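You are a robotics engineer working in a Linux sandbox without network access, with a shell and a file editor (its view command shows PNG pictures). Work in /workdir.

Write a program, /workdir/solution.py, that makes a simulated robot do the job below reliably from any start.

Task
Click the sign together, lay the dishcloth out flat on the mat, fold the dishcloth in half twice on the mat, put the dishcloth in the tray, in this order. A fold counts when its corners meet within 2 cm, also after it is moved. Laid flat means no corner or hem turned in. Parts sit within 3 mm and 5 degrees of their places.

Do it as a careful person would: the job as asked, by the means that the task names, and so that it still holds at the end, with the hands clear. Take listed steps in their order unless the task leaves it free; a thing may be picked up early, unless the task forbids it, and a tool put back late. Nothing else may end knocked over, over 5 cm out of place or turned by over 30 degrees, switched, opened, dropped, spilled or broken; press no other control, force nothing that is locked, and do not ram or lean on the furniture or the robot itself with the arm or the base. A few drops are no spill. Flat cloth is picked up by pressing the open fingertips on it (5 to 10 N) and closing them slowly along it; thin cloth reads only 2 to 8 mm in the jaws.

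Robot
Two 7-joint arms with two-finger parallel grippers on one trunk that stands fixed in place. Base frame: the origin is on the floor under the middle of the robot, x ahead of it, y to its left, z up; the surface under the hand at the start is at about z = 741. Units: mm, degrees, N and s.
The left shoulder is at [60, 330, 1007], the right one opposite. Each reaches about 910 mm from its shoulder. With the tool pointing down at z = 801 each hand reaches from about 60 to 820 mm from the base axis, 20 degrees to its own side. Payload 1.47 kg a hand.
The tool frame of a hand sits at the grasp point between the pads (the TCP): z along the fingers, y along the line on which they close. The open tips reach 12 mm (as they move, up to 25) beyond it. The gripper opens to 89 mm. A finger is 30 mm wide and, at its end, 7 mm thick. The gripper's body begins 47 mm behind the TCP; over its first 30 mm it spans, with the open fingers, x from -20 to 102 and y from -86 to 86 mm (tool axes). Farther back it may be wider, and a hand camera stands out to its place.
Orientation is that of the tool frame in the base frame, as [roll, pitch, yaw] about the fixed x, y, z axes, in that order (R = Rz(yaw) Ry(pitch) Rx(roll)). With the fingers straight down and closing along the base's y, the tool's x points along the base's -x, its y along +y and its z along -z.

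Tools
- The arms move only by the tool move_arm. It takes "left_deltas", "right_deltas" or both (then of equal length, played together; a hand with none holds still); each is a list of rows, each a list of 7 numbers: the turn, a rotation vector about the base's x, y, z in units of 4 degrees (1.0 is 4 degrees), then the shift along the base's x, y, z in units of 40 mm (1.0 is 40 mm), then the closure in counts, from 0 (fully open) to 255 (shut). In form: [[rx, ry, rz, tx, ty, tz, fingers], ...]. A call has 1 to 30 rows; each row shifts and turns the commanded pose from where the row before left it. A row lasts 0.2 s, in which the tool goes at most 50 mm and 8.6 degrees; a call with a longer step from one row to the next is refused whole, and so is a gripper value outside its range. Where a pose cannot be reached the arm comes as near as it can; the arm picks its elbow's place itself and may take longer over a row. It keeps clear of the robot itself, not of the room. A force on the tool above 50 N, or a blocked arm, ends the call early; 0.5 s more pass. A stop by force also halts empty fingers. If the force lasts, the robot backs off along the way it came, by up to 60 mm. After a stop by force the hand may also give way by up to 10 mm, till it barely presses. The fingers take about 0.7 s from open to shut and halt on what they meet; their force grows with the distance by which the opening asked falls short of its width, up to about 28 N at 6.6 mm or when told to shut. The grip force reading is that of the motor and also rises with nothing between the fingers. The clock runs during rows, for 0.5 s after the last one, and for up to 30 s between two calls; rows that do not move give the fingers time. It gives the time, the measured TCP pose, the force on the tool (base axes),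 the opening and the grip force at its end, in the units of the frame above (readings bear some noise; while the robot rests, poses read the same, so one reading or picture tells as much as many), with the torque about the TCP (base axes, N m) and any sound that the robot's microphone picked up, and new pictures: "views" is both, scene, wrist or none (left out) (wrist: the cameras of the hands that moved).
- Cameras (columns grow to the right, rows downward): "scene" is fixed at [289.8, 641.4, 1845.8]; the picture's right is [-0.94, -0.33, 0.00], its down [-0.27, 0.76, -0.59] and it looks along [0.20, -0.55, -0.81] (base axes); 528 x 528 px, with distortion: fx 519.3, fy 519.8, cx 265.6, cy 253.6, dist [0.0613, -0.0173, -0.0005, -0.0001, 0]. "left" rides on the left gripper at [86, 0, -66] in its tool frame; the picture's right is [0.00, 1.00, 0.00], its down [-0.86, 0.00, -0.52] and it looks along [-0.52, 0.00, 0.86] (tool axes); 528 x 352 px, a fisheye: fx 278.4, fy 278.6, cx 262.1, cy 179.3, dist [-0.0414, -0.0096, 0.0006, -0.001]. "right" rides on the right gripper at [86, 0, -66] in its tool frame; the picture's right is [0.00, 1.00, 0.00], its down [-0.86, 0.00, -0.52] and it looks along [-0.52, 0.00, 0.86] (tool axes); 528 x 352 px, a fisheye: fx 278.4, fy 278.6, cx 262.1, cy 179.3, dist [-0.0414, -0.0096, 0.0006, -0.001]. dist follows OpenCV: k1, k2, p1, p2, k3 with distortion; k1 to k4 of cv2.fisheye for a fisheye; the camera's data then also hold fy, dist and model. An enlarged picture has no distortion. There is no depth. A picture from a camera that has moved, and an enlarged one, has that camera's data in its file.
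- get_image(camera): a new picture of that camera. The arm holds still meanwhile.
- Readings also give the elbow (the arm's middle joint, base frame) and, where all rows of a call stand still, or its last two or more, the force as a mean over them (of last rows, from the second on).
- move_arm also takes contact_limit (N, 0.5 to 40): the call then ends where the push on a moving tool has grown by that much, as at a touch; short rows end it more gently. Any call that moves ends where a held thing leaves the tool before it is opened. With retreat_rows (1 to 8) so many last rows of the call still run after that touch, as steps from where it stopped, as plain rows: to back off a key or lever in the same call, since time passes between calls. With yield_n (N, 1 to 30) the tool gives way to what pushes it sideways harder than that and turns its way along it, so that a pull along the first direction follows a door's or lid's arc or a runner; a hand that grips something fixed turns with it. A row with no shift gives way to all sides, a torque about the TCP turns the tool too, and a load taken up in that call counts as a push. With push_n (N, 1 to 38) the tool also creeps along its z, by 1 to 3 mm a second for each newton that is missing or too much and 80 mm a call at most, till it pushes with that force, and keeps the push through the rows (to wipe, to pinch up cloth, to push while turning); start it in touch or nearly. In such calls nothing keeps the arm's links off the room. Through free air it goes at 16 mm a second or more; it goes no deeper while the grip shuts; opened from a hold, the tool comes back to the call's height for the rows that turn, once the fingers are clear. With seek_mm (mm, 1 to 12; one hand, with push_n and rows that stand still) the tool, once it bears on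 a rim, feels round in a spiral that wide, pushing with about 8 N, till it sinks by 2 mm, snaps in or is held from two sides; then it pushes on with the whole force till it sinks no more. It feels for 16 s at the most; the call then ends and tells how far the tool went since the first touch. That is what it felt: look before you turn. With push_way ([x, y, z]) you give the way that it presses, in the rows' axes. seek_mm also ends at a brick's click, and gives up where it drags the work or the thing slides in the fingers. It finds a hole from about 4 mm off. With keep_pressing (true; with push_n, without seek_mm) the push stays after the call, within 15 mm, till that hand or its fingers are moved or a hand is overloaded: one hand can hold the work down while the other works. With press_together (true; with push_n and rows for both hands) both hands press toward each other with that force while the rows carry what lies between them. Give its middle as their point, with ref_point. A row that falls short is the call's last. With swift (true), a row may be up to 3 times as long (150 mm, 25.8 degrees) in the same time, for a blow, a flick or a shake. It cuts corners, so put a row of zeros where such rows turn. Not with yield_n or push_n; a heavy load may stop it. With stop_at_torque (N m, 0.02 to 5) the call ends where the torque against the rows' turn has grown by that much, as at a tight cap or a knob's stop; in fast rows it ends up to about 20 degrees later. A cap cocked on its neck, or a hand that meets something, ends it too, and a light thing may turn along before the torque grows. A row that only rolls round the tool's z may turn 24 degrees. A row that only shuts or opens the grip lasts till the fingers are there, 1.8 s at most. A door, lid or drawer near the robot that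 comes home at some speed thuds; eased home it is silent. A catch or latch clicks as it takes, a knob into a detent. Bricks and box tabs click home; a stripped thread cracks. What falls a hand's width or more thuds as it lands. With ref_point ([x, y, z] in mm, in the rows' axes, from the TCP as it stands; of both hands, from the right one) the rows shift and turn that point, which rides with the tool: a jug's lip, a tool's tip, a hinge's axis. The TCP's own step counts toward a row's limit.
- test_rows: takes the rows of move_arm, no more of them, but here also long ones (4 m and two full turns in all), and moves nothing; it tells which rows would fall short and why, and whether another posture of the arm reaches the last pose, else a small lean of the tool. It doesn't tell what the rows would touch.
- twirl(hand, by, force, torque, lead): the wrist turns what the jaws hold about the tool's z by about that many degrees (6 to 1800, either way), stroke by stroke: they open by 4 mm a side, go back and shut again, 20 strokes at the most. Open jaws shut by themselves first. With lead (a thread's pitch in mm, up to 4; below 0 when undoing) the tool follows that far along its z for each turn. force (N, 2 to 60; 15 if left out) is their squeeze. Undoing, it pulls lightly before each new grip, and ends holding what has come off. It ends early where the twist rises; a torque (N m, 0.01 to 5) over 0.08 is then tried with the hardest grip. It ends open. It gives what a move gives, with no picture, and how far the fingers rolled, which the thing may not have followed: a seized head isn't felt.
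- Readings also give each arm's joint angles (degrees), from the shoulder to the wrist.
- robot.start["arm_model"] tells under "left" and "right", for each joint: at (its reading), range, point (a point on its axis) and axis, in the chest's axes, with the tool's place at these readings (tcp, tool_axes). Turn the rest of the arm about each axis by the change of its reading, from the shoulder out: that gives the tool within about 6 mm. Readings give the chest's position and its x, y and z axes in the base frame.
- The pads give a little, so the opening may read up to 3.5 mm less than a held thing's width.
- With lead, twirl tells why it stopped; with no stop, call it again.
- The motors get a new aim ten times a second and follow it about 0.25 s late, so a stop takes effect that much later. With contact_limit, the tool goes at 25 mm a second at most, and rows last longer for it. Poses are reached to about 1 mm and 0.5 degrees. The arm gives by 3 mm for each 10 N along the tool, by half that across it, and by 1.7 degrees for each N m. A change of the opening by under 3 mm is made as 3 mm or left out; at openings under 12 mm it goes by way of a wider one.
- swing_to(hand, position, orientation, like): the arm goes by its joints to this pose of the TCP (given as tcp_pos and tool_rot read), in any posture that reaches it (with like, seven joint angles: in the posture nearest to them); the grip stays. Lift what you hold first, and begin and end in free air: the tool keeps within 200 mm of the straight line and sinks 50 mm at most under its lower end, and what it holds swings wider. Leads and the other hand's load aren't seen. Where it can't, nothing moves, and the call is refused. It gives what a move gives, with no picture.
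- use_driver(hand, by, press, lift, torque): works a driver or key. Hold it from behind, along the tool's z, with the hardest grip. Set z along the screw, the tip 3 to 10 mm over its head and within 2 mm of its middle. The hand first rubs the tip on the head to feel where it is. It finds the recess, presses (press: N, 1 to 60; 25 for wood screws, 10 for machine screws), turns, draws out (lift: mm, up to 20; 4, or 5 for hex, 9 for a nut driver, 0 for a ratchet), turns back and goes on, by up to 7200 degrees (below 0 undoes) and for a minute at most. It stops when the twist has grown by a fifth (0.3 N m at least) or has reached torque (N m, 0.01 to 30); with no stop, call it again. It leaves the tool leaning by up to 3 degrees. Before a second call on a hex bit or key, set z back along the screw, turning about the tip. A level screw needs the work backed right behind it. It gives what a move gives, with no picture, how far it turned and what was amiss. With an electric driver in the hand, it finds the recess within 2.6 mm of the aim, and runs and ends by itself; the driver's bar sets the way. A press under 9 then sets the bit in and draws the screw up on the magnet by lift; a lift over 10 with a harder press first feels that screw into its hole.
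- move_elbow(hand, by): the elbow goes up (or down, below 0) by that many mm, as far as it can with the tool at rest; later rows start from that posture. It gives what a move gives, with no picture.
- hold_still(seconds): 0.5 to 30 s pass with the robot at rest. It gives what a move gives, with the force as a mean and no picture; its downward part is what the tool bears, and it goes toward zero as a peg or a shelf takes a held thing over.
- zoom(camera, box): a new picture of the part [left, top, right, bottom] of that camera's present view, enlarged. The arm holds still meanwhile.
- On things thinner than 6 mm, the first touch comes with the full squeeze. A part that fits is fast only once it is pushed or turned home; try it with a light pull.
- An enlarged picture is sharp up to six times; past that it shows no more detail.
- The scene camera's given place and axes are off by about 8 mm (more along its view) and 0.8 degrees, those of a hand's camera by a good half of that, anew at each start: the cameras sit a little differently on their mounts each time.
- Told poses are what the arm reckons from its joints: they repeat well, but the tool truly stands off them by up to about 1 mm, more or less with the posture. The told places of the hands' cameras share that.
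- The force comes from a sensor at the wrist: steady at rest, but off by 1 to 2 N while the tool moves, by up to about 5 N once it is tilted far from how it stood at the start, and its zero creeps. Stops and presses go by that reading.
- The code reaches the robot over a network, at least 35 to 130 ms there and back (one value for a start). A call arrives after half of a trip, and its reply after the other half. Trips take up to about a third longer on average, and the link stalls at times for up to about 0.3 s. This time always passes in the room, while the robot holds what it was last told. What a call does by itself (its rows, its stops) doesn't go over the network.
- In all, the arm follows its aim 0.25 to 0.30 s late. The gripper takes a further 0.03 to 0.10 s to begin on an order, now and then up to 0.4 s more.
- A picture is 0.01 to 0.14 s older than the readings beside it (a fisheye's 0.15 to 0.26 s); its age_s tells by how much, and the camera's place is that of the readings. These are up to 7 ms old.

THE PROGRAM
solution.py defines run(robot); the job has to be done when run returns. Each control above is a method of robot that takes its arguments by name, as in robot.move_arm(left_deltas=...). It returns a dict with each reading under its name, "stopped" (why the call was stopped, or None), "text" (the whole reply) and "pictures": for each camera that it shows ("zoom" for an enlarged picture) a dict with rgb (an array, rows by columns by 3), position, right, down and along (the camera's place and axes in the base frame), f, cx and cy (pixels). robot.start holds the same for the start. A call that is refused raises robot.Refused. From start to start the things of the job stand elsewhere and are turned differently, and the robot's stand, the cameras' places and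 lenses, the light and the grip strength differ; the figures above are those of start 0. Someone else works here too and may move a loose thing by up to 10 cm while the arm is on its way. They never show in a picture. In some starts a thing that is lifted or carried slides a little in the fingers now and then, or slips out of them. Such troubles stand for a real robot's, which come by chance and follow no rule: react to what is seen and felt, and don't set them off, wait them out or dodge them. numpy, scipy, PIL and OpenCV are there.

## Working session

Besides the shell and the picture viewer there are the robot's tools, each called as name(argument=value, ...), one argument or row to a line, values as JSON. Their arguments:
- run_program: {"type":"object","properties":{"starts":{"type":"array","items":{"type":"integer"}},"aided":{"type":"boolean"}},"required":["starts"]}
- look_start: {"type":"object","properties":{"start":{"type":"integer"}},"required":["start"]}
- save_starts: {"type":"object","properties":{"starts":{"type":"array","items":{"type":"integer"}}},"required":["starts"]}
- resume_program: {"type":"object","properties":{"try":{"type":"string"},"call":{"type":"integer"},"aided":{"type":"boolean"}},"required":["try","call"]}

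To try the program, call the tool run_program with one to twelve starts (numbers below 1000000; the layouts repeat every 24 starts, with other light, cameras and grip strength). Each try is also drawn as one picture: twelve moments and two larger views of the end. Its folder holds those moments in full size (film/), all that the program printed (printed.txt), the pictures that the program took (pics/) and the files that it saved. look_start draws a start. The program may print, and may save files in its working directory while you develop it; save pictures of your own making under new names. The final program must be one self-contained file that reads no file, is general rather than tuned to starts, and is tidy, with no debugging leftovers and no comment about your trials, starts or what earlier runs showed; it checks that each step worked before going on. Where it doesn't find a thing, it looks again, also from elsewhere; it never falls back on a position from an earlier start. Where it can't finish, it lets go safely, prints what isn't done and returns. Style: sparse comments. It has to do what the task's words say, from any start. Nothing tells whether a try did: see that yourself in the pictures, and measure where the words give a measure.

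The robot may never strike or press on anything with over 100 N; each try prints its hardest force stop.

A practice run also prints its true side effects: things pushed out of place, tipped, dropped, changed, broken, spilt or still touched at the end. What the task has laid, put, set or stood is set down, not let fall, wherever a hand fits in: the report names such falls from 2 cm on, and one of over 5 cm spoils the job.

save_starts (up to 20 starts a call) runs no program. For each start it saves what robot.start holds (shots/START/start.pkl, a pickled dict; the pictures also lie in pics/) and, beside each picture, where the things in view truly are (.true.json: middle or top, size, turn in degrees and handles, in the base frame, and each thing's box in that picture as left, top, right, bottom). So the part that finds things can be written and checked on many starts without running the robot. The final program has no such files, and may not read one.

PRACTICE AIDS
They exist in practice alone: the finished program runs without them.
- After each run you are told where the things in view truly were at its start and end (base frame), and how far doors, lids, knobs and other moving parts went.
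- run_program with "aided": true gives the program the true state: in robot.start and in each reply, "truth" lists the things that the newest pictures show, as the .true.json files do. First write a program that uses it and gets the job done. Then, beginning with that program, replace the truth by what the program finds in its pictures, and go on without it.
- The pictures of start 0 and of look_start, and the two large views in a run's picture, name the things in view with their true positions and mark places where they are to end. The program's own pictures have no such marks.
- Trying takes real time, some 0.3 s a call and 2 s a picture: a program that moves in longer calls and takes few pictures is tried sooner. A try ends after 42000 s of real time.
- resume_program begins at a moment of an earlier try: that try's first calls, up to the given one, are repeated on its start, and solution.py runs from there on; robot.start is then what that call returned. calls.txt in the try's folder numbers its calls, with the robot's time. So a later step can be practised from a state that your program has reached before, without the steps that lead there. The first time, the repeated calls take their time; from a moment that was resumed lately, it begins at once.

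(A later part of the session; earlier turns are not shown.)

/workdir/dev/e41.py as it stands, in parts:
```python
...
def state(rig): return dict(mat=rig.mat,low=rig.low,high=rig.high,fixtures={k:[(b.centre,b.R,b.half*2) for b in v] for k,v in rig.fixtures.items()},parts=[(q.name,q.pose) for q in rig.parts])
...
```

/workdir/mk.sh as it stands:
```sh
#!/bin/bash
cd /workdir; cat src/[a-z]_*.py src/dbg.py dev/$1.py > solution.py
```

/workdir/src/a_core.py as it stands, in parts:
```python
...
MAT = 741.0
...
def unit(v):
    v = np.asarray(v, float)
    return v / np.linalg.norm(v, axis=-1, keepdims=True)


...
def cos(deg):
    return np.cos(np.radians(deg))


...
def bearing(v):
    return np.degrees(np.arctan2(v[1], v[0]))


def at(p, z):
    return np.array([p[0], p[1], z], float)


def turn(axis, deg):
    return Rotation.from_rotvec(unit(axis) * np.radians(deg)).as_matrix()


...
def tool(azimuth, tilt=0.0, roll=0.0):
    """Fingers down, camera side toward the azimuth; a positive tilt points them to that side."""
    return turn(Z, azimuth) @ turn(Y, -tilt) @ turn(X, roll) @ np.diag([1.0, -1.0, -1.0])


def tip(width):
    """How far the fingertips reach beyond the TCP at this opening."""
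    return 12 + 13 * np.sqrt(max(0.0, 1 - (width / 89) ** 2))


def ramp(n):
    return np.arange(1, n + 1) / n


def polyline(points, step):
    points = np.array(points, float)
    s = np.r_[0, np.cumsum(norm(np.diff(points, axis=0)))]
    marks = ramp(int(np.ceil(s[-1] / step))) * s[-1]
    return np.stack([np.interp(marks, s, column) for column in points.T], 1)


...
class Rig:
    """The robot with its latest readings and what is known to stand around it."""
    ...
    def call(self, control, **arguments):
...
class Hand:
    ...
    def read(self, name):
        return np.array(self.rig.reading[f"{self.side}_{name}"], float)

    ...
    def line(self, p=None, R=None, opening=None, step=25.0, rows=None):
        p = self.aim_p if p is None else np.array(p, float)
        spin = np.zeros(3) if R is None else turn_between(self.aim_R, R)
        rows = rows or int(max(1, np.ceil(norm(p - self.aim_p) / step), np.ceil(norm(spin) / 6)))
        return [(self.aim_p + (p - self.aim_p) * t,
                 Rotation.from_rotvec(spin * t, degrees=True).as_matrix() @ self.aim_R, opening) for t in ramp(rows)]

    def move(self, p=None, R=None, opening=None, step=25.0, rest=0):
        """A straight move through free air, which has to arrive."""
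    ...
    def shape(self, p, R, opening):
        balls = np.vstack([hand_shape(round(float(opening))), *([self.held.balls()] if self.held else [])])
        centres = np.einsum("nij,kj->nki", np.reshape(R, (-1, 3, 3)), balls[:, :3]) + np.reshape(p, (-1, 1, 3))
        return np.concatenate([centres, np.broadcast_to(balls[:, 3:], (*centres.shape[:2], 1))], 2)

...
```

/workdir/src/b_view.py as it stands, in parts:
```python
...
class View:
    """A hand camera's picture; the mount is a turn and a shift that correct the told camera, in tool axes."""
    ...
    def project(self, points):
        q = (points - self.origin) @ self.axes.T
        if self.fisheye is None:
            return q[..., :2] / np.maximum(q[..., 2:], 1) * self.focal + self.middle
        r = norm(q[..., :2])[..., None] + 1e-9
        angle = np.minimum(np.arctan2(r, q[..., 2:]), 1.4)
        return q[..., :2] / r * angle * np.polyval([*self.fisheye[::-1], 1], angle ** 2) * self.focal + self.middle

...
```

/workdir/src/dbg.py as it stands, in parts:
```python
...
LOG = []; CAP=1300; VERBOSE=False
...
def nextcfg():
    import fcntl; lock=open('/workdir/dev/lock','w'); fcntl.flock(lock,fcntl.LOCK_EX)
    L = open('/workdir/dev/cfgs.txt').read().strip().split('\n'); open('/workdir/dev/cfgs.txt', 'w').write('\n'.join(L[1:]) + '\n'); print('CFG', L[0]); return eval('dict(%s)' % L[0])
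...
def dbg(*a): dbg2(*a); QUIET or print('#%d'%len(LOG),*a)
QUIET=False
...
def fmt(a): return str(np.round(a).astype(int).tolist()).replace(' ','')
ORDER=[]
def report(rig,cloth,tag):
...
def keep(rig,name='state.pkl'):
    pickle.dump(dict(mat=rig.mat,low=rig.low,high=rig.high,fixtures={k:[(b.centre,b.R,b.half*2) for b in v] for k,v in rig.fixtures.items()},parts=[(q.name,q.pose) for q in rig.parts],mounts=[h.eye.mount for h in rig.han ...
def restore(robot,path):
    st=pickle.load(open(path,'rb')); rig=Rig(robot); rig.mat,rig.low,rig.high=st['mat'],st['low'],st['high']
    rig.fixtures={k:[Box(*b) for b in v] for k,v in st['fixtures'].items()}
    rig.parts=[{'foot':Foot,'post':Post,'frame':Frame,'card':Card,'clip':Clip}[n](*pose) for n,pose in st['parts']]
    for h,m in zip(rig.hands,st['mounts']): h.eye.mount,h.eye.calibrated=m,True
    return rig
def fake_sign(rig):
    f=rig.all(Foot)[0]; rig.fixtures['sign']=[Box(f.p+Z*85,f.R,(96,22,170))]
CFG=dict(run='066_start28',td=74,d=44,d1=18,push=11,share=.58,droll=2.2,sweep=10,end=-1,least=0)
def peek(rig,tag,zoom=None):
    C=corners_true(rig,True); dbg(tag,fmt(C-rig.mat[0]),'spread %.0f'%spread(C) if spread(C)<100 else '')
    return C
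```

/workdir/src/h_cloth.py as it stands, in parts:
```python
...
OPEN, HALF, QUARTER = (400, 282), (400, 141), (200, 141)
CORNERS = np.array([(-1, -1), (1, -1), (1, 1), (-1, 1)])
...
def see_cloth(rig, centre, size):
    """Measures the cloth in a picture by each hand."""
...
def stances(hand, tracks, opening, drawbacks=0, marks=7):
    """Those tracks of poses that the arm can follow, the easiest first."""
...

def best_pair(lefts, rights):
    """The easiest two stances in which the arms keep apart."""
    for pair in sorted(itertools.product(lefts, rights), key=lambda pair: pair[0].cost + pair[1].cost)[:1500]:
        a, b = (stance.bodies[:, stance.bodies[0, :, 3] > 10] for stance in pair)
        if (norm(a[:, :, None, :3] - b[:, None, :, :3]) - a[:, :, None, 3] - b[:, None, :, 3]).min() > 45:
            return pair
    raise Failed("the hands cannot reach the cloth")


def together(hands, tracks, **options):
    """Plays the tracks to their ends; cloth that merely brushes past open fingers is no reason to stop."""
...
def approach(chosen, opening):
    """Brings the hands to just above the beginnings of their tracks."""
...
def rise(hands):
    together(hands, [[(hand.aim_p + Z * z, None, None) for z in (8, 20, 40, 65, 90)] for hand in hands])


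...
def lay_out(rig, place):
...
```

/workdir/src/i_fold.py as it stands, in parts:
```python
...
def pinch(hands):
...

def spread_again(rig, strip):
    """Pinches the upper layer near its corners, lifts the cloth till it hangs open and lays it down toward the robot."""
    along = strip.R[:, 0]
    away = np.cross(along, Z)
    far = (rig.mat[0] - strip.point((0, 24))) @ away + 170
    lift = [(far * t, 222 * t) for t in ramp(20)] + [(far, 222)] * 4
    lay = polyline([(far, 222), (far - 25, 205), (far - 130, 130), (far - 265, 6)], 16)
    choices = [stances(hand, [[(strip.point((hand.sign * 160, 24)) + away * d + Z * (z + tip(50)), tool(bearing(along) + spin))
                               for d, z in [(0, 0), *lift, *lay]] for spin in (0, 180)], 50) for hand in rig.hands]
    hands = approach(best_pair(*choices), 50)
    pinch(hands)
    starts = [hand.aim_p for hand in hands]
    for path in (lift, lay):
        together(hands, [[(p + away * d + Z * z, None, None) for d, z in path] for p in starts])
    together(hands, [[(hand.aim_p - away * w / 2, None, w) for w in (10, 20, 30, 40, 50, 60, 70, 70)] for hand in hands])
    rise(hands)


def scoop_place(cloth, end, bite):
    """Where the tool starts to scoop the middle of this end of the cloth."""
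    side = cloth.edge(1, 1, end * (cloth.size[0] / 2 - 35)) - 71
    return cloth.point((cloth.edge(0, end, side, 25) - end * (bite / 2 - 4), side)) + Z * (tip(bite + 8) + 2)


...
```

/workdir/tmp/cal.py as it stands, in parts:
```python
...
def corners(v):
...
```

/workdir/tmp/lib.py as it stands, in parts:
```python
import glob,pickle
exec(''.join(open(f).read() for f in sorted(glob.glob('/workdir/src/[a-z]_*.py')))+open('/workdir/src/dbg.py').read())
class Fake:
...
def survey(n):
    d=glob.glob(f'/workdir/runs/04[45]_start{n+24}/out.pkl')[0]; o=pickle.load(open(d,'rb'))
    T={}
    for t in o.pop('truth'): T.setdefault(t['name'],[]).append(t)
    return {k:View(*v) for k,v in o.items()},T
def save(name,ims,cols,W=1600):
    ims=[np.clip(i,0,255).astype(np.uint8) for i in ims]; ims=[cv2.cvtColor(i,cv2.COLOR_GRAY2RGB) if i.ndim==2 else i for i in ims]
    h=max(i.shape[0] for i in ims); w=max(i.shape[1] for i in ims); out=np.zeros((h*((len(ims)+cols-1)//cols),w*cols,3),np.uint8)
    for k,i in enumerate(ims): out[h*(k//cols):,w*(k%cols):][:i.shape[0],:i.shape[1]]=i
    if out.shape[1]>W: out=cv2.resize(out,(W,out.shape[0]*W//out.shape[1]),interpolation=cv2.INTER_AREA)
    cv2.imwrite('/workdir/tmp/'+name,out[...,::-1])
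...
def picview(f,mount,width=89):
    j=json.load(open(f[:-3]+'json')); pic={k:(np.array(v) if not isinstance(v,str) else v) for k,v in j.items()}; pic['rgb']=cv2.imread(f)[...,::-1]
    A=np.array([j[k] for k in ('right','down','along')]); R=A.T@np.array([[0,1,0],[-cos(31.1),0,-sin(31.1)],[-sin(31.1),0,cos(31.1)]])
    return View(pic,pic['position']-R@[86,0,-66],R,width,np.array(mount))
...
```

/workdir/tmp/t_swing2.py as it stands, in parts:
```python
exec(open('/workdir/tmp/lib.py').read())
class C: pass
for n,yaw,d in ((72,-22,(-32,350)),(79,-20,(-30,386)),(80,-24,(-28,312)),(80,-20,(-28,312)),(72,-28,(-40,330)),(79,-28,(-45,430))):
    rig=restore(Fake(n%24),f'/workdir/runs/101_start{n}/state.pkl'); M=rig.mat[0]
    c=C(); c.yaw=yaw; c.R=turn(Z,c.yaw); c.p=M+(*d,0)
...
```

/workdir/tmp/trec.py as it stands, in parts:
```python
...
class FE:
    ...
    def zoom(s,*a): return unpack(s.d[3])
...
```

run_program(
  starts=[96,99,104,106],
  aided=true,
)

```text
start 96: the program ran to its end; ended at 479 s after 272 calls; force stops 1, the hardest at 53 N; side effects: none; picture: runs/103_start96/film.png
truly, at the start (base frame, mm): card frame middle [678.0, -317.0, 769.0], turned -164.0 degrees; offer card middle [693.0, 149.0, 778.0], turned -87.0 degrees; header clip middle [689.0, 272.0, 755.0], turned 82.0 degrees; sign post middle [685.0, -209.0, 749.0], turned 176.0 degrees; sign post middle [670.0, -111.0, 749.0], turned 98.0 degrees; dishcloth middle [458.0, 253.0, 739.0], its own corners [[316.0, 462.0, 741.0], [273.0, 199.0, 674.0], [592.0, 52.0, 742.0], [691.0, 315.0, 741.0]], 100% lying open; mat top [490.0, -100.0, 741.0], turned -90.0 degrees; show tray top [545.0, -543.0, 744.0], turned -80.0 degrees; tray middle [545.0, -543.0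, 771.0], turned -80.0 degrees; card block middle [691.0, 149.0, 750.0], turned -87.0 degrees
truly, at the end (base frame, mm): card frame middle [678.0, -317.0, 769.0], turned -164.0 degrees; offer card middle [693.0, 149.0, 778.0], turned -87.0 degrees; header clip middle [689.0, 272.0, 755.0], turned 82.0 degrees; sign post middle [685.0, -209.0, 749.0], turned 176.0 degrees; sign post middle [670.0, -111.0, 749.0], turned 98.0 degrees; dishcloth middle [539.0, -90.0, 747.0], its own corners [[529.0, -305.0, 742.0], [578.0, -274.0, 742.0], [563.0, 57.0, 742.0], [381.0, 66.0, 742.0]], 61% lying open; mat top [490.0, -100.0, 741.0], turned -90.0 degrees; show tray top [545.0, -543.0, 744.0], turned -80.0 degrees
CFG order='HGFEDCBA'
Looking again: the tray is not in sight.
Looking again: the tray is not in sight.
#199 strip m0.96 [-2,-8,1] [-5,-4,1] stopped in row 8 (left hand): the force on the tool passed its limit at 53 N (the readings are from after the stop); the commanded pose is now the measured one
| G 0.9 0.3 [-28,3,0] [-27,6,0] 
FAILED the hands cannot reach the cloth

start 99: the program ran to its end; ended at 430 s after 232 calls; force stops 0; side effects: none; picture: runs/103_start99/film.png
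truly, at the start (base frame, mm): card frame middle [620.0, -316.0, 769.0], turned -156.0 degrees; offer card middle [679.0, 106.0, 778.0], turned -88.0 degrees; header clip middle [637.0, 122.0, 755.0], turned -90.0 degrees; sign post middle [657.0, -143.0, 749.0], turned 165.0 degrees; sign post middle [663.0, -226.0, 749.0], turned -94.0 degrees; dishcloth middle [408.0, 213.0, 740.0], its own corners [[218.0, 345.0, 702.0], [217.0, 64.0, 725.0], [614.0, 87.0, 741.0], [593.0, 368.0, 741.0]], 100% lying open; mat top [440.0, -150.0, 741.0], turned -90.0 degrees; show tray top [544.0, -545.0, 744.0], turned -101.0 degrees; card block middle [677.0, 106.0, 750.0], turned -88.0 degrees; sign foot middle [665.0, -50.0, 752.0], turned -90.0 degrees
truly, at the end (base frame, mm): card frame middle [622.0, -317.0, 769.0], turned -153.0 degrees; offer card middle [679.0, 106.0, 778.0], turned -88.0 degrees; header clip middle [637.0, 122.0, 755.0], turned -90.0 degrees; sign post middle [657.0, -143.0, 749.0], turned 165.0 degrees; sign post middle [663.0, -226.0, 749.0], turned -94.0 degrees; dishcloth middle [509.0, -136.0, 747.0], its own corners [[384.0, -329.0, 742.0], [526.0, -268.0, 742.0], [472.0, 56.0, 742.0], [468.0, 58.0, 744.0]], 57% lying open; mat top [440.0, -150.0, 741.0], turned -90.0 degrees; show tray top [544.0, -545.0, 744.0], turned -101.0 degrees
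CFG order='ABCDEFGH'
#176 strip m0.95 [-2,-7,1] [-6,-5,2] | A 6.0 5.6 [-19,-17,22] [-13,-15,29] the hand cannot reach the cloth

FAILED the hands cannot reach the cloth

start 104: the program ran to its end; ended at 512 s after 285 calls; force stops 0; side effects: none; picture: runs/103_start104/film.png
truly, at the start (base frame, mm): card frame middle [684.0, -127.0, 768.0], turned -114.0 degrees; offer card middle [679.0, 257.0, 778.0], turned -88.0 degrees; header clip middle [702.0, 403.0, 755.0], turned 6.0 degrees; sign post middle [610.0, 261.0, 749.0], turned -27.0 degrees; sign post middle [803.0, -183.0, 749.0], turned 130.0 degrees; dishcloth middle [409.0, 314.0, 740.0], its own corners [[273.0, 526.0, 741.0], [222.0, 265.0, 677.0], [545.0, 121.0, 742.0], [633.0, 347.0, 741.0]], 97% lying open; mat top [440.0, 0.0, 741.0], turned -90.0 degrees; show tray top [522.0, -421.0, 744.0], turned -87.0 degrees; tray middle [522.0, -421.0, 771.0], turned -87.0 degrees; stock carton middle [870.0, -520.0, 795.0], turned -90.0 degrees; card block middle [677.0, 256.0, 750.0], turned -88.0 degrees
truly, at the end (base frame, mm): card frame middle [684.0, -127.0, 768.0], turned -114.0 degrees; offer card middle [679.0, 257.0, 778.0], turned -88.0 degrees; header clip middle [702.0, 403.0, 755.0], turned 6.0 degrees; sign post middle [610.0, 261.0, 749.0], turned -27.0 degrees; sign post middle [803.0, -183.0, 749.0], turned 130.0 degrees; dishcloth middle [511.0, 5.0, 748.0], its own corners [[439.0, -194.0, 742.0], [480.0, -168.0, 742.0], [486.0, 180.0, 742.0], [451.0, 192.0, 745.0]], 49% lying open; mat top [440.0, 0.0, 741.0], turned -90.0 degrees; show tray top [522.0, -421.0, 744.0], turned -87.0 degrees
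CFG order='DEHBAFCG'
#216 strip m0.95 [-1,-7,1] [-5,-7,2] | D 6.4 5.3 [-17,-17,24] [-10,-15,31] | E 3.2 3.2 [-39,12,28] [-51,6,34] 
FAILED the hands cannot reach the cloth

start 106: the program ran to its end; ended at 394 s after 223 calls; force stops 0; side effects: none; picture: runs/103_start106/film.png
truly, at the start (base frame, mm): card frame middle [700.0, -240.0, 768.0], turned -79.0 degrees; offer card middle [743.0, 162.0, 778.0], turned -100.0 degrees; header clip middle [721.0, 269.0, 755.0], turned -3.0 degrees; sign post middle [676.0, -98.0, 750.0], turned -20.0 degrees; sign post middle [767.0, -70.0, 749.0], turned 109.0 degrees; dishcloth middle [461.0, 312.0, 740.0], its own corners [[267.0, 431.0, 698.0], [274.0, 153.0, 736.0], [673.0, 198.0, 741.0], [637.0, 477.0, 741.0]], 100% lying open; mat top [490.0, -50.0, 741.0], turned -90.0 degrees; show tray top [592.0, -472.0, 744.0], turned -91.0 degrees
truly, at the end (base frame, mm): card frame middle [700.0, -240.0, 768.0], turned -79.0 degrees; offer card middle [743.0, 162.0, 778.0], turned -100.0 degrees; header clip middle [721.0, 269.0, 755.0], turned -3.0 degrees; sign post middle [676.0, -98.0, 750.0], turned -20.0 degrees; sign post middle [767.0, -70.0, 749.0], turned 109.0 degrees; dishcloth middle [562.0, -51.0, 745.0], its own corners [[498.0, -252.0, 742.0], [498.0, -222.0, 742.0], [559.0, 117.0, 742.0], [507.0, 139.0, 742.0]], 48% lying open; mat top [490.0, -50.0, 741.0], turned -90.0 degrees; show tray top [592.0, -472.0, 744.0], turned -91.0 degrees
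CFG order='CAFHBGED'
#155 strip m0.96 [-3,-7,1] [-7,-4,1] | C 8.0 6.5 [-17,-16,15] [-12,-15,25] | A 5.7 5.3 [-7,12,0] [-18,17,20] 
FAILED the hands cannot reach the cloth
```

```bash
cd /workdir; cat > tmp/t_cart.py <<'E'
exec(open('/workdir/tmp/lib.py').read())
for n in range(72,84):
    st=pickle.load(open(f'/workdir/runs/101_start{n}/state.pkl','rb')); T={t['name']:t for t in json.load(open(glob.glob(f'/workdir/shots/{n%24}/pics/*scene*.true.json')[0]))['things']}
    M=np.array(T['mat']['top']); print(n,(st['low'][0]-M[0]).round(1),fmt(st['mat'][0]-M),st['mat'][1],end=' | ')
ims=[]
for n in (79,72):
    st=pickle.load(open(f'/workdir/runs/101_start{n}/state.pkl','rb'))
    f=sorted(glob.glob(f'/workdir/runs/101_start{n}/pics/*_right.png'))[-1]; v=picview(f,st['mounts'][1])
    G=np.stack(np.meshgrid(np.arange(400,-100,-1.),np.arange(450,-450,-1.),indexing='ij'),-1); G=np.dstack([G,np.full(G.shape[:2],740.)])
    im=cv2.remap(np.uint8(255*(v.rgb/255)**.6),np.float32(v.project(G)),None,cv2.INTER_LINEAR)
    for x in range(0,400,50): cv2.line(im,(0,400-x),(30,400-x),(255,0,0)); cv2.putText(im,str(x),(32,404-x),0,.5,(255,0,0))
    ims.append(im)
save('a.png',ims,2,1500)
E
rm -f tmp/a.png; python3 tmp/t_cart.py
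```

```text
72 -194.0 [0,2,0] 0.0 | 73 -196.0 [0,2,0] 0.5 | 74 -198.0 [2,0,0] 1.0 | 75 -194.0 [0,4,0] 0.0 | 76 -198.0 [-2,2,0] 0.0 | 77 -194.0 [0,2,0] 0.0 | 78 -194.0 [0,4,0] 0.0 | 79 -200.0 [0,2,0] 0.0 | 80 -194.0 [0,2,0] 0.0 | 81 -196.0 [0,2,0] 0.0 | 82 -196.0 [0,2,0] 0.0 | 83 -196.0 [0,2,0] 0.0 | 
```

View /workdir/tmp/a.png

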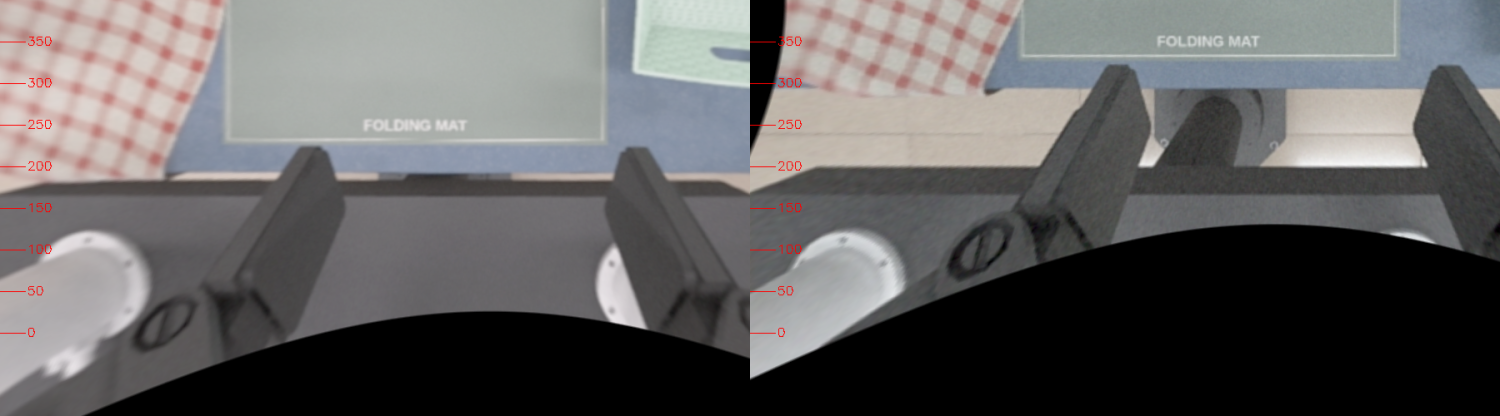

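```bash
cd /workdir
python3 - <<'E'
s=open('src/h_cloth.py').read()
s=s.replace("def best_pair(lefts, rights):","def best_pair(lefts, rights, apart=45):").replace(".min() > 45:\n            return pair",".min() > apart:\n            return pair")
open('src/h_cloth.py','w').write(s)
s=open('src/i_fold.py').read()
a=s.index("def spread_again("); b=s.index("def scoop_place(")
s=s[:a]+'''def ease(n):
    return (1 - cos(180 * ramp(n))) / 2


def lay_path(hang):
    """Advance and height of a grip that lays down what hangs from it, dragging the hem at first so that it trails."""
    return polyline([(-251, hang), (-231, hang - 10), (-91, hang - 50), (0, 5)], 16)


def folding_moves(rig, cloth, hand, spin):
    """The tool's poses, stage by stage, for both folds."""
    c = CFG
    ends = (cloth.corners[1] + cloth.corners[2]) / 2, (cloth.corners[0] + cloth.corners[3]) / 2
    middle, along, s, g = (ends[0] + ends[1]) / 2, unit(ends[0] - ends[1]), hand.sign, c['g']
    away, R = np.cross(along, Z), tool(bearing(along) + spin)

    def pose(place, z, swing=0.0, lean=0.0):
        axes = turn(away, lean) @ turn(Z, -s * swing) @ R
        return at(place, MAT + z) - axes[:, 2] * tip(0), axes

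    grip = middle + along * s * g
    crease = grip + away * ((rig.mat[0] - middle) @ away + 70)
    raised = [pose(grip, 151 * t) for t in ramp(12)] + [pose(grip + (crease - away * 251 - grip) * t, 151) for t in ease(12)]
    laid = [pose(crease + away * d, z) for d, z in lay_path(151)]
    lifted = [pose(crease - away * 110 * t * t, 5 + 146 * t) for t in ramp(14)]
    goal = rig.mat[0] + away * c['gx'] + along * 125
    lead, lean = (0, -c['l1']) if s > 0 else (-c['gap'], c['l2'])
    start, end = crease - away * 110 - along * s * g, goal - along * (251 + c['gap'] / 2)
    shut = np.degrees(np.arccos(c['gap'] / 2 / g))
    closed = [pose(start + (end - start) * t + along * s * g * cos(shut * t), 151, 90 * t, lean * t) for t in ease(24)]
    down = [pose(goal + along * (d + lead), z if s > 0 else max(z, c['wait']), 90, lean) for d, z in lay_path(151)]
    over = [pose(goal + along * lead * (1 - t), c['wait'] + (8 - c['wait']) * t, 90, lean * (1 - t)) for t in ramp(8)]
    return [[(grip + Z * tip(50), R)], raised, laid, lifted, closed, down], over


def fold_twice(rig, cloth):
    """Pinches the middle line and lays the cloth down double; lifts it again, closes it like a book and lays that down."""
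    choices, moves = [], {}
    for hand in rig.hands:
        tracks = []
        for spin in (0, 180):
            stages, over = folding_moves(rig, cloth, hand, spin)
            tracks.append(sum(stages, []))
            moves[id(tracks[-1])] = stages, over
        choices.append(stances(hand, tracks, 20, marks=24))
    dbg([[float(s.cost.round(1)) for s in k] for k in choices])
    pair = best_pair(*choices, 0)
    hands = approach(pair, 50)
    pinch(hands)
    for i in range(1, 6):
        together(hands, [[(p, R, None) for p, R in moves[id(stance.track)][0][i]] + [(None, None, None)] * 4 for stance in pair])
        shot(rig, i)
    left, right = hands
    along = unit(at(left.aim_p - right.aim_p, 0))
    up = left.aim_R[:, 1] * np.sign(left.aim_R[2, 1])
    together([left], [[(left.aim_p + up * w / 2, None, w) for w in (8, 16, 16)]
                      + [(left.aim_p + up * 8 + along * 60 * t + Z * 30 * max(0, t - 0.4), None, None) for t in ramp(6)]])
    left.move(left.aim_p + along * 120 + Z * 60); shot(rig, 6)
    together([right], [[(p, R, None) for p, R in moves[id(pair[1].track)][1]]]); shot(rig, 7)
    together([right], [[(right.aim_p + along * w / 2, None, w) for w in (10, 20, 30, 40, 50, 50)]])
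    rise([right]); shot(rig, 8)


'''+s[b:]
open('src/i_fold.py','w').write(s)
s=open('src/dbg.py').read()
s=s.replace("end=-1,least=0)","end=-1,least=0,g=100,gx=-45,gap=54,l1=40,l2=22,wait=40,pics=1)")
s+='''def shot(rig,tag):
    if not CFG['pics']: return
    peek(rig,tag); pic=LOG[-1]['pictures']['scene']; v=View(pic,Z,np.eye(3),0); u=v.project(at(rig.mat[0],800)); u=np.clip(u,110,418)
    rig.call('zoom',camera='scene',box=[int(k) for k in (*(u-110),*(u+110))])
'''
open('src/dbg.py','w').write(s)
E
cat > dev/e56.py <<'E'
def run(robot):
    global QUIET,CAP; QUIET=True; c=CFG; c.update(nextcfg())
    if c.get('run'): rig=restore(robot,'/workdir/runs/%s/state.pkl'%c['run'])
    else: rig=Rig(robot); survey(rig); fake_sign(rig); keep(rig)
    cloth=lay_out(rig,rig.mat[0]+Y*(0 if c.get('run') else 350)); QUIET=False; dbg('flat'); ORDER[:]=[]
    try:
        fold_twice(rig,cloth)
        q=see_cloth(rig,rig.mat[0]+(-45,80,0),QUARTER); report(rig,q,'quarter'); rig.right.eye.zoom(q.p,300)
    except Failed as why: print('FAILED',why)
E
grep -E "open m" runs/103_start99/log.txt runs/103_start106/log.txt; printf "run='103_start106'\n" > dev/cfgs.txt; ./mk.sh e56
cat > tmp/t_book.py <<'E'
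exec(open('/workdir/tmp/lib.py').read())
class C: pass
for n in range(72,84):
    rig=restore(Fake(n%24),f'/workdir/runs/101_start{n}/state.pkl'); M=rig.mat[0]
    c=C(); c.corners=np.array([M+turn(Z,90)@(*(k*np.array(OPEN)/2),0) for k in CORNERS]); ch=[]
    for hand in rig.hands: ch.append(stances(hand,[sum(folding_moves(rig,c,hand,spin)[0],[]) for spin in (0,180)],20,marks=24))
    try: r=[float(s.cost.round(1)) for s in best_pair(*ch,0)]
    except Failed: r='FAIL'
    print(n,fmt(M[:2]),[[float(s.cost.round(1)) for s in k] for k in ch],r)
E
python3 tmp/t_book.py
```

```text
runs/103_start99/log.txt:#129 open m0.84 a0.86 yaw 4 at [-34,360] warp 7 err 22
runs/103_start99/log.txt:#150 open m0.93 a0.97 yaw 89 at [-4,18] warp 5 err 3
runs/103_start99/log.txt:#210 open m0.18 a0.45 yaw 102 at [-118,14] warp 18 err 120
runs/103_start99/log.txt:#232 open m0.32 a0.55 yaw 77 at [124,-8] warp 6 err 158
runs/103_start106/log.txt:#111 open m0.84 a0.86 yaw 7 at [-32,360] warp 8 err 25
runs/103_start106/log.txt:#131 open m0.94 a0.98 yaw 88 at [-4,6] warp 4 err 4
runs/103_start106/log.txt:#203 open m0.26 a0.43 yaw 91 at [-152,14] warp 10 err 120
runs/103_start106/log.txt:#223 open m0.20 a0.45 yaw 88 at [154,-2] warp 6 err 60
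72 [490,-98] [[1.4], [0.5]] [1.4, 0.5]
73 [490,2] [[1.2], [0.6]] [1.2, 0.6]
74 [492,-100] [[1.4], [2.0]] [1.4, 2.0]
75 [440,-146] [[1.8], [1.3]] [1.8, 1.3]
76 [438,-148] [[1.9], [1.3]] [1.9, 1.3]
77 [440,-48] [[1.6], [0.6]] [1.6, 0.6]
78 [440,54] [[1.1], [0.7]] [1.1, 0.7]
79 [390,-48] [[1.8], [1.1]] [1.8, 1.1]
80 [440,2] [[1.4], [0.6]] [1.4, 0.6]
81 [440,-148] [[1.9], [7.6]] [1.9, 7.6]
82 [490,-48] [[1.3], [0.5]] [1.3, 0.5]
83 [440,52] [[1.1], [0.7]] [1.1, 0.7]
```

```bash
cd /workdir; cat dev/cfgs.txt; cat dev/e56.py; cat src/i_fold.py
```

```text
run='103_start106'
def run(robot):
    global QUIET,CAP; QUIET=True; c=CFG; c.update(nextcfg())
    if c.get('run'): rig=restore(robot,'/workdir/runs/%s/state.pkl'%c['run'])
    else: rig=Rig(robot); survey(rig); fake_sign(rig); keep(rig)
    cloth=lay_out(rig,rig.mat[0]+Y*(0 if c.get('run') else 350)); QUIET=False; dbg('flat'); ORDER[:]=[]
    try:
        fold_twice(rig,cloth)
        q=see_cloth(rig,rig.mat[0]+(-45,80,0),QUARTER); report(rig,q,'quarter'); rig.right.eye.zoom(q.p,300)
    except Failed as why: print('FAILED',why)


# ---------------------------------------------------------------- folding

def pinch(hands):
    closing = [(None, None, 50)] * 5 + [(None, None, 50 * (1 - t)) for t in ramp(8)] + [(None, None, 0)] * 2
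    together(hands, [closing] * len(hands), push_n=6)
    dbg('pinch', [float(hand.width) for hand in hands])
    if min(hand.width for hand in hands) < 1.2:
        together(hands, [[(hand.aim_p + Z * 6, None, w) for w in (20, 40, 50, 50)] for hand in hands])
        rise(hands)
        raise Failed("the cloth was not pinched")


def fold_lengthwise(rig, cloth):
    """Pinches both ends of the middle line, lifts the cloth till it hangs double and lays it down away from the robot."""
    ends = (cloth.corners[1] + cloth.corners[2]) / 2, (cloth.corners[0] + cloth.corners[3]) / 2
    along = unit(ends[0] - ends[1])
    away = np.cross(along, Z)
    back = (rig.mat[0] - (ends[0] + ends[1]) / 2) @ away - 170
    lift = [(0, 151 * t) for t in ramp(12)] + [(back * (1 - cos(180 * t)) / 2, 151) for t in ramp(12)] + [(back, 151)] * 3
    lay = polyline([(back, 151), (back + 20, 141), (back + 160, 101), (back + 251, 4)], 16)
    choices = []
    for hand, end in zip(rig.hands, ends):
        p = end - along * hand.sign * 22 + Z * tip(50)
        choices.append(stances(hand, [[(p + away * d + Z * z, tool(bearing(along) + spin)) for d, z in [(0, 0), *lift, *lay]]
                                      for spin in (0, 180)], 50))
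    hands = approach(best_pair(*choices), 50)
    pinch(hands)
    starts = [hand.aim_p for hand in hands]
    for path in (lift, lay):
        together(hands, [[(p + away * d + Z * z, None, None) for d, z in path] for p in starts])
    together(hands, [[(hand.aim_p + away * w / 2, None, w) for w in (10, 20, 30, 40, 50, 50)] for hand in hands])
    rise(hands)


def ease(n):
    return (1 - cos(180 * ramp(n))) / 2


def lay_path(hang):
    """Advance and height of a grip that lays down what hangs from it, dragging the hem at first so that it trails."""
    return polyline([(-251, hang), (-231, hang - 10), (-91, hang - 50), (0, 5)], 16)


def folding_moves(rig, cloth, hand, spin):
    """The tool's poses, stage by stage, for both folds."""
    c = CFG
    ends = (cloth.corners[1] + cloth.corners[2]) / 2, (cloth.corners[0] + cloth.corners[3]) / 2
    middle, along, s, g = (ends[0] + ends[1]) / 2, unit(ends[0] - ends[1]), hand.sign, c['g']
    away, R = np.cross(along, Z), tool(bearing(along) + spin)

    def pose(place, z, swing=0.0, lean=0.0):
        axes = turn(away, lean) @ turn(Z, -s * swing) @ R
        return at(place, MAT + z) - axes[:, 2] * tip(0), axes

    grip = middle + along * s * g
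    crease = grip + away * ((rig.mat[0] - middle) @ away + 70)
    raised = [pose(grip, 151 * t) for t in ramp(12)] + [pose(grip + (crease - away * 251 - grip) * t, 151) for t in ease(12)]
    laid = [pose(crease + away * d, z) for d, z in lay_path(151)]
    lifted = [pose(crease - away * 110 * t * t, 5 + 146 * t) for t in ramp(14)]
    goal = rig.mat[0] + away * c['gx'] + along * 125
    lead, lean = (0, -c['l1']) if s > 0 else (-c['gap'], c['l2'])
    start, end = crease - away * 110 - along * s * g, goal - along * (251 + c['gap'] / 2)
    shut = np.degrees(np.arccos(c['gap'] / 2 / g))
    closed = [pose(start + (end - start) * t + along * s * g * cos(shut * t), 151, 90 * t, lean * t) for t in ease(24)]
    down = [pose(goal + along * (d + lead), z if s > 0 else max(z, c['wait']), 90, lean) for d, z in lay_path(151)]
    over = [pose(goal + along * lead * (1 - t), c['wait'] + (8 - c['wait']) * t, 90, lean * (1 - t)) for t in ramp(8)]
    return [[(grip + Z * tip(50), R)], raised, laid, lifted, closed, down], over


def fold_twice(rig, cloth):
    """Pinches the middle line and lays the cloth down double; lifts it again, closes it like a book and lays that down."""
    choices, moves = [], {}
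    for hand in rig.hands:
        tracks = []
        for spin in (0, 180):
            stages, over = folding_moves(rig, cloth, hand, spin)
            tracks.append(sum(stages, []))
            moves[id(tracks[-1])] = stages, over
        choices.append(stances(hand, tracks, 20, marks=24))
    dbg([[float(s.cost.round(1)) for s in k] for k in choices])
    pair = best_pair(*choices, 0)
    hands = approach(pair, 50)
    pinch(hands)
    for i in range(1, 6):
        together(hands, [[(p, R, None) for p, R in moves[id(stance.track)][0][i]] + [(None, None, None)] * 4 for stance in pair])
        shot(rig, i)
    left, right = hands
    along = unit(at(left.aim_p - right.aim_p, 0))
    up = left.aim_R[:, 1] * np.sign(left.aim_R[2, 1])
    together([left], [[(left.aim_p + up * w / 2, None, w) for w in (8, 16, 16)]
                      + [(left.aim_p + up * 8 + along * 60 * t + Z * 30 * max(0, t - 0.4), None, None) for t in ramp(6)]])
    left.move(left.aim_p + along * 120 + Z * 60); shot(rig, 6)
    together([right], [[(p, R, None) for p, R in moves[id(pair[1].track)][1]]]); shot(rig, 7)
    together([right], [[(right.aim_p + along * w / 2, None, w) for w in (10, 20, 30, 40, 50, 50)]])
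    rise([right]); shot(rig, 8)


def scoop_place(cloth, end, bite):
    """Where the tool starts to scoop the middle of this end of the cloth."""
    side = cloth.edge(1, 1, end * (cloth.size[0] / 2 - 35)) - 71
    return cloth.point((cloth.edge(0, end, side, 25) - end * (bite / 2 - 4), side)) + Z * (tip(bite + 8) + 2)


def scoop(stance, outward, bite, thickness, least):
    """Takes all layers at an edge: one finger holds them down while the other, bearing on the mat, sweeps them up."""
    hand, opening, (p, R), axis = stance.hand, bite + 8, stance.track[0], np.cross(outward, Z)
    roll = np.degrees(thickness / (opening + 7))
    approach([stance], opening)
    hand.play(hand.line(R=turn(axis, -roll) @ R) + [(None, None, None)] * 3)
    idle, unloaded = hand.torque, hand.force
    push = CFG['push']; aim = (CFG['share'] - 0.5) * (opening + 7)
    for _ in range(5):
        together([hand], [[(None, turn(axis, -roll) @ R, None)] * 6], push_n=push)
        load = hand.force - unloaded
        lever = (1000 * (hand.torque - idle) @ axis - tip(opening) * load @ outward) / max(load[2], 3)
        dbg2('lever %.1f aim %.1f roll %.2f' % (lever, aim, roll), hand.p, load, hand.width)
        if abs(lever - aim) < 4:
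            break
        roll += (aim - lever) * push / 320
    start = hand.aim_p
    sweep = [(start - outward * opening / 2 * t, turn(axis, -roll - CFG['droll'] * t) @ R, opening * (1 - t)) for t in ramp(CFG['sweep'])]
    together([hand], [sweep + [(None, None, 0)] * 6], push_n=push)
    w, low = float(hand.width), hand.aim_p
    together([hand], [hand.line(low + Z * 30 - outward * 3, R, step=8) + [(None, None, None)] * 2])
    dbg2('scoop', w, float(hand.width)); CFG['read'] = w, float(hand.width); CFG['C'] = corners_true(hand.rig, True)
    if hand.width < least:
        together([hand], [hand.line(low + Z * 10, step=8) + [(low + Z * 10 + outward * w / 2, None, w) for w in range(14, 85, 14)]])
        rise([hand])
        raise Failed("not all layers of the cloth were taken")


def fold_across(rig, strip, bite):
    """Scoops up the left end, draws the strip along and turns that end over onto the other."""
    c = CFG
    hand, along = rig.left, strip.R[:, 0]
    p = scoop_place(strip, 1, bite)
    choices = stances(hand, [[(p + along * d, tool(bearing(along) + spin)) for d in (0, 130, -230)] for spin in (90, -90)], 56)
    scoop(easiest(choices), along, bite, 1.6, 4.0)
    together([hand], [hand.line(hand.aim_p + along * 130 + Z * 10, step=14)])
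    tail = strip.point((-81, 0))
    rest = Cloth(bare_chart(rig, look_down(rig.right, tail), tail[1] + 200), QUARTER)
    rig.right.park()
    side = rest.edge(1, 1, -65) - 71
    end = rest.point((rest.edge(0, -1, side + 20, 40) + bite + c['d1'], side)) + Z * (16 + tip(0))
    dbg2('rest', rest.yaw, round(rest.match, 2), fmt(rest.corners[3] - rig.mat[0]), 'aim', fmt(end - rig.mat[0]))
    begin, R, twist = hand.aim_p, hand.aim_R, wrap(rest.yaw - strip.yaw, 180)
    together([hand], [[(begin + (end - begin) * (1 - cos(180 * t)) / 2 + Z * 120 * sin(180 * t), turn(Z, twist * t) @ R, None)
                       for t in ramp(28)]])
    # The outer finger stays put as a backstop while the end unrolls, then brushes over it.
    release = [(end - along * w / 2, None, w) for w in (12, 20, 30, 40, 50, 60, 70, 70)]
    brush = [(end - along * (35 + d) - Z * z, None, None) for d, z in polyline([(0, 0), (10, 8), (42, 8), (54, 0)], 9)]
    together([hand], [release + brush])
    rise([hand])


def see_tray(rig):
    """Places the tray afresh and returns a chart of it."""
    rig.left.park()
    tray = rig.fixtures["tray"][0]
    views = [view for d in (-70, 70) for view in look_down(rig.right, at(tray.centre, TABLE) + tray.R[:, 0] * d)]
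    if not views:
        raise Failed("no camera can be brought over the tray")
    find_tray(rig, Chart(views))
    centre = rig.fixtures["tray"][0].centre
    return Chart(views, centre - (210, 130, 0), centre + (210, 130, 0))


@contextlib.contextmanager
def hollow_tray(rig):
    """Lets the tray count by its sloping walls alone."""
    tray = rig.fixtures["tray"][0]
    rig.fixtures["tray"] = [Box(tray.centre + tray.R[:, axis] * sign * (tray.half[axis] - inset), tray.R @ turn((Y, -X)[axis], sign * lean),
                                np.where(np.arange(3) == axis, 6, (*(2 * tray.half[:2]), 64 / cos(lean))))
                            for axis, inset, lean in ((0, 33, 45), (1, 22, 32)) for sign in (1, -1)]
    try:
        yield tray
    finally:
        rig.fixtures["tray"] = [tray]


def ways_into(tray, p, outward, hang):
    """Tracks that lift the cloth by its end, carry it and lay it down along the tray, the tool leaning ahead of it."""
    lay = polyline([(-150, hang + 75), (-125, hang + 5), (-76, hang - 30), (14, 22)], 14)
    for way, spin, lean in itertools.product((-1, 1), (90, -90), (45, 36)):
        ahead, R = tray.R[:, 0] * way, tool(bearing(outward) + spin)
        axis, twist = np.cross(Z, ahead), wrap(bearing(ahead) - bearing(outward))
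        leaning = turn(axis, lean) @ turn(Z, twist) @ R
        laying = [(at(tray.centre, 744) + ahead * d + Z * z - leaning[:, 2] * tip(0), leaning) for d, z in lay]
        top = p + Z * (hang + 45) - outward * 40
        lifting = [(p + (top - p) * t, R) for t in ramp(12)]
        carrying = [(top + (laying[0][0] - top) * t + Z * 30 * sin(180 * t), turn(axis, lean * t) @ turn(Z, twist * t) @ R)
                    for t in (1 - cos(180 * ramp(30))) / 2]
        parted = laying[-1][0] + turn(axis, lean) @ -ahead * 14
        leaving = [(parted + ahead * 70 * t + Z * 36 * max(0, t - 0.4), leaning) for t in ramp(8)]
        yield [(p, R), *lifting, *carrying, *laying, *leaving], (45 - lean) / 3 + way


def put_away(rig, quarter, bite):
    """Scoops up the cloth by its open end and lays it into the tray, where that end unrolls over the lower finger."""
    hand, outward = rig.right, quarter.R[:, 0] * CFG['end']
    p = scoop_place(quarter, CFG['end'], bite)
    with hollow_tray(rig) as tray:
        tracks, drawbacks = zip(*ways_into(tray, p - outward * (bite / 2 + 7) + Z * 30, outward, 215 - bite))
        stance = easiest(stances(hand, [[(p, track[0][1]), *track] for track in tracks], 34, np.array(drawbacks), 24))
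    dbg('way', stance.cost.round(1), stance.track[-1][1][:, 2])
    scoop(stance, outward, bite, 4.0, CFG['least'])
    rows = [(p, R, None) for p, R in stance.track[2:]]
    together([hand], [rows[:42] + [(None, None, None)] * 4]); peek(rig, 'hang')
    together([hand], [rows[42:-8]])
    dbg('laid', float(hand.width))
    up = hand.aim_R[:, 1] * np.sign(hand.aim_R[2, 1])
    together([hand], [[(hand.aim_p + up * (w - 6) / 2, None, w) for w in (14, 22, 34, 34)] + rows[-8:]])
    rise([hand])
```

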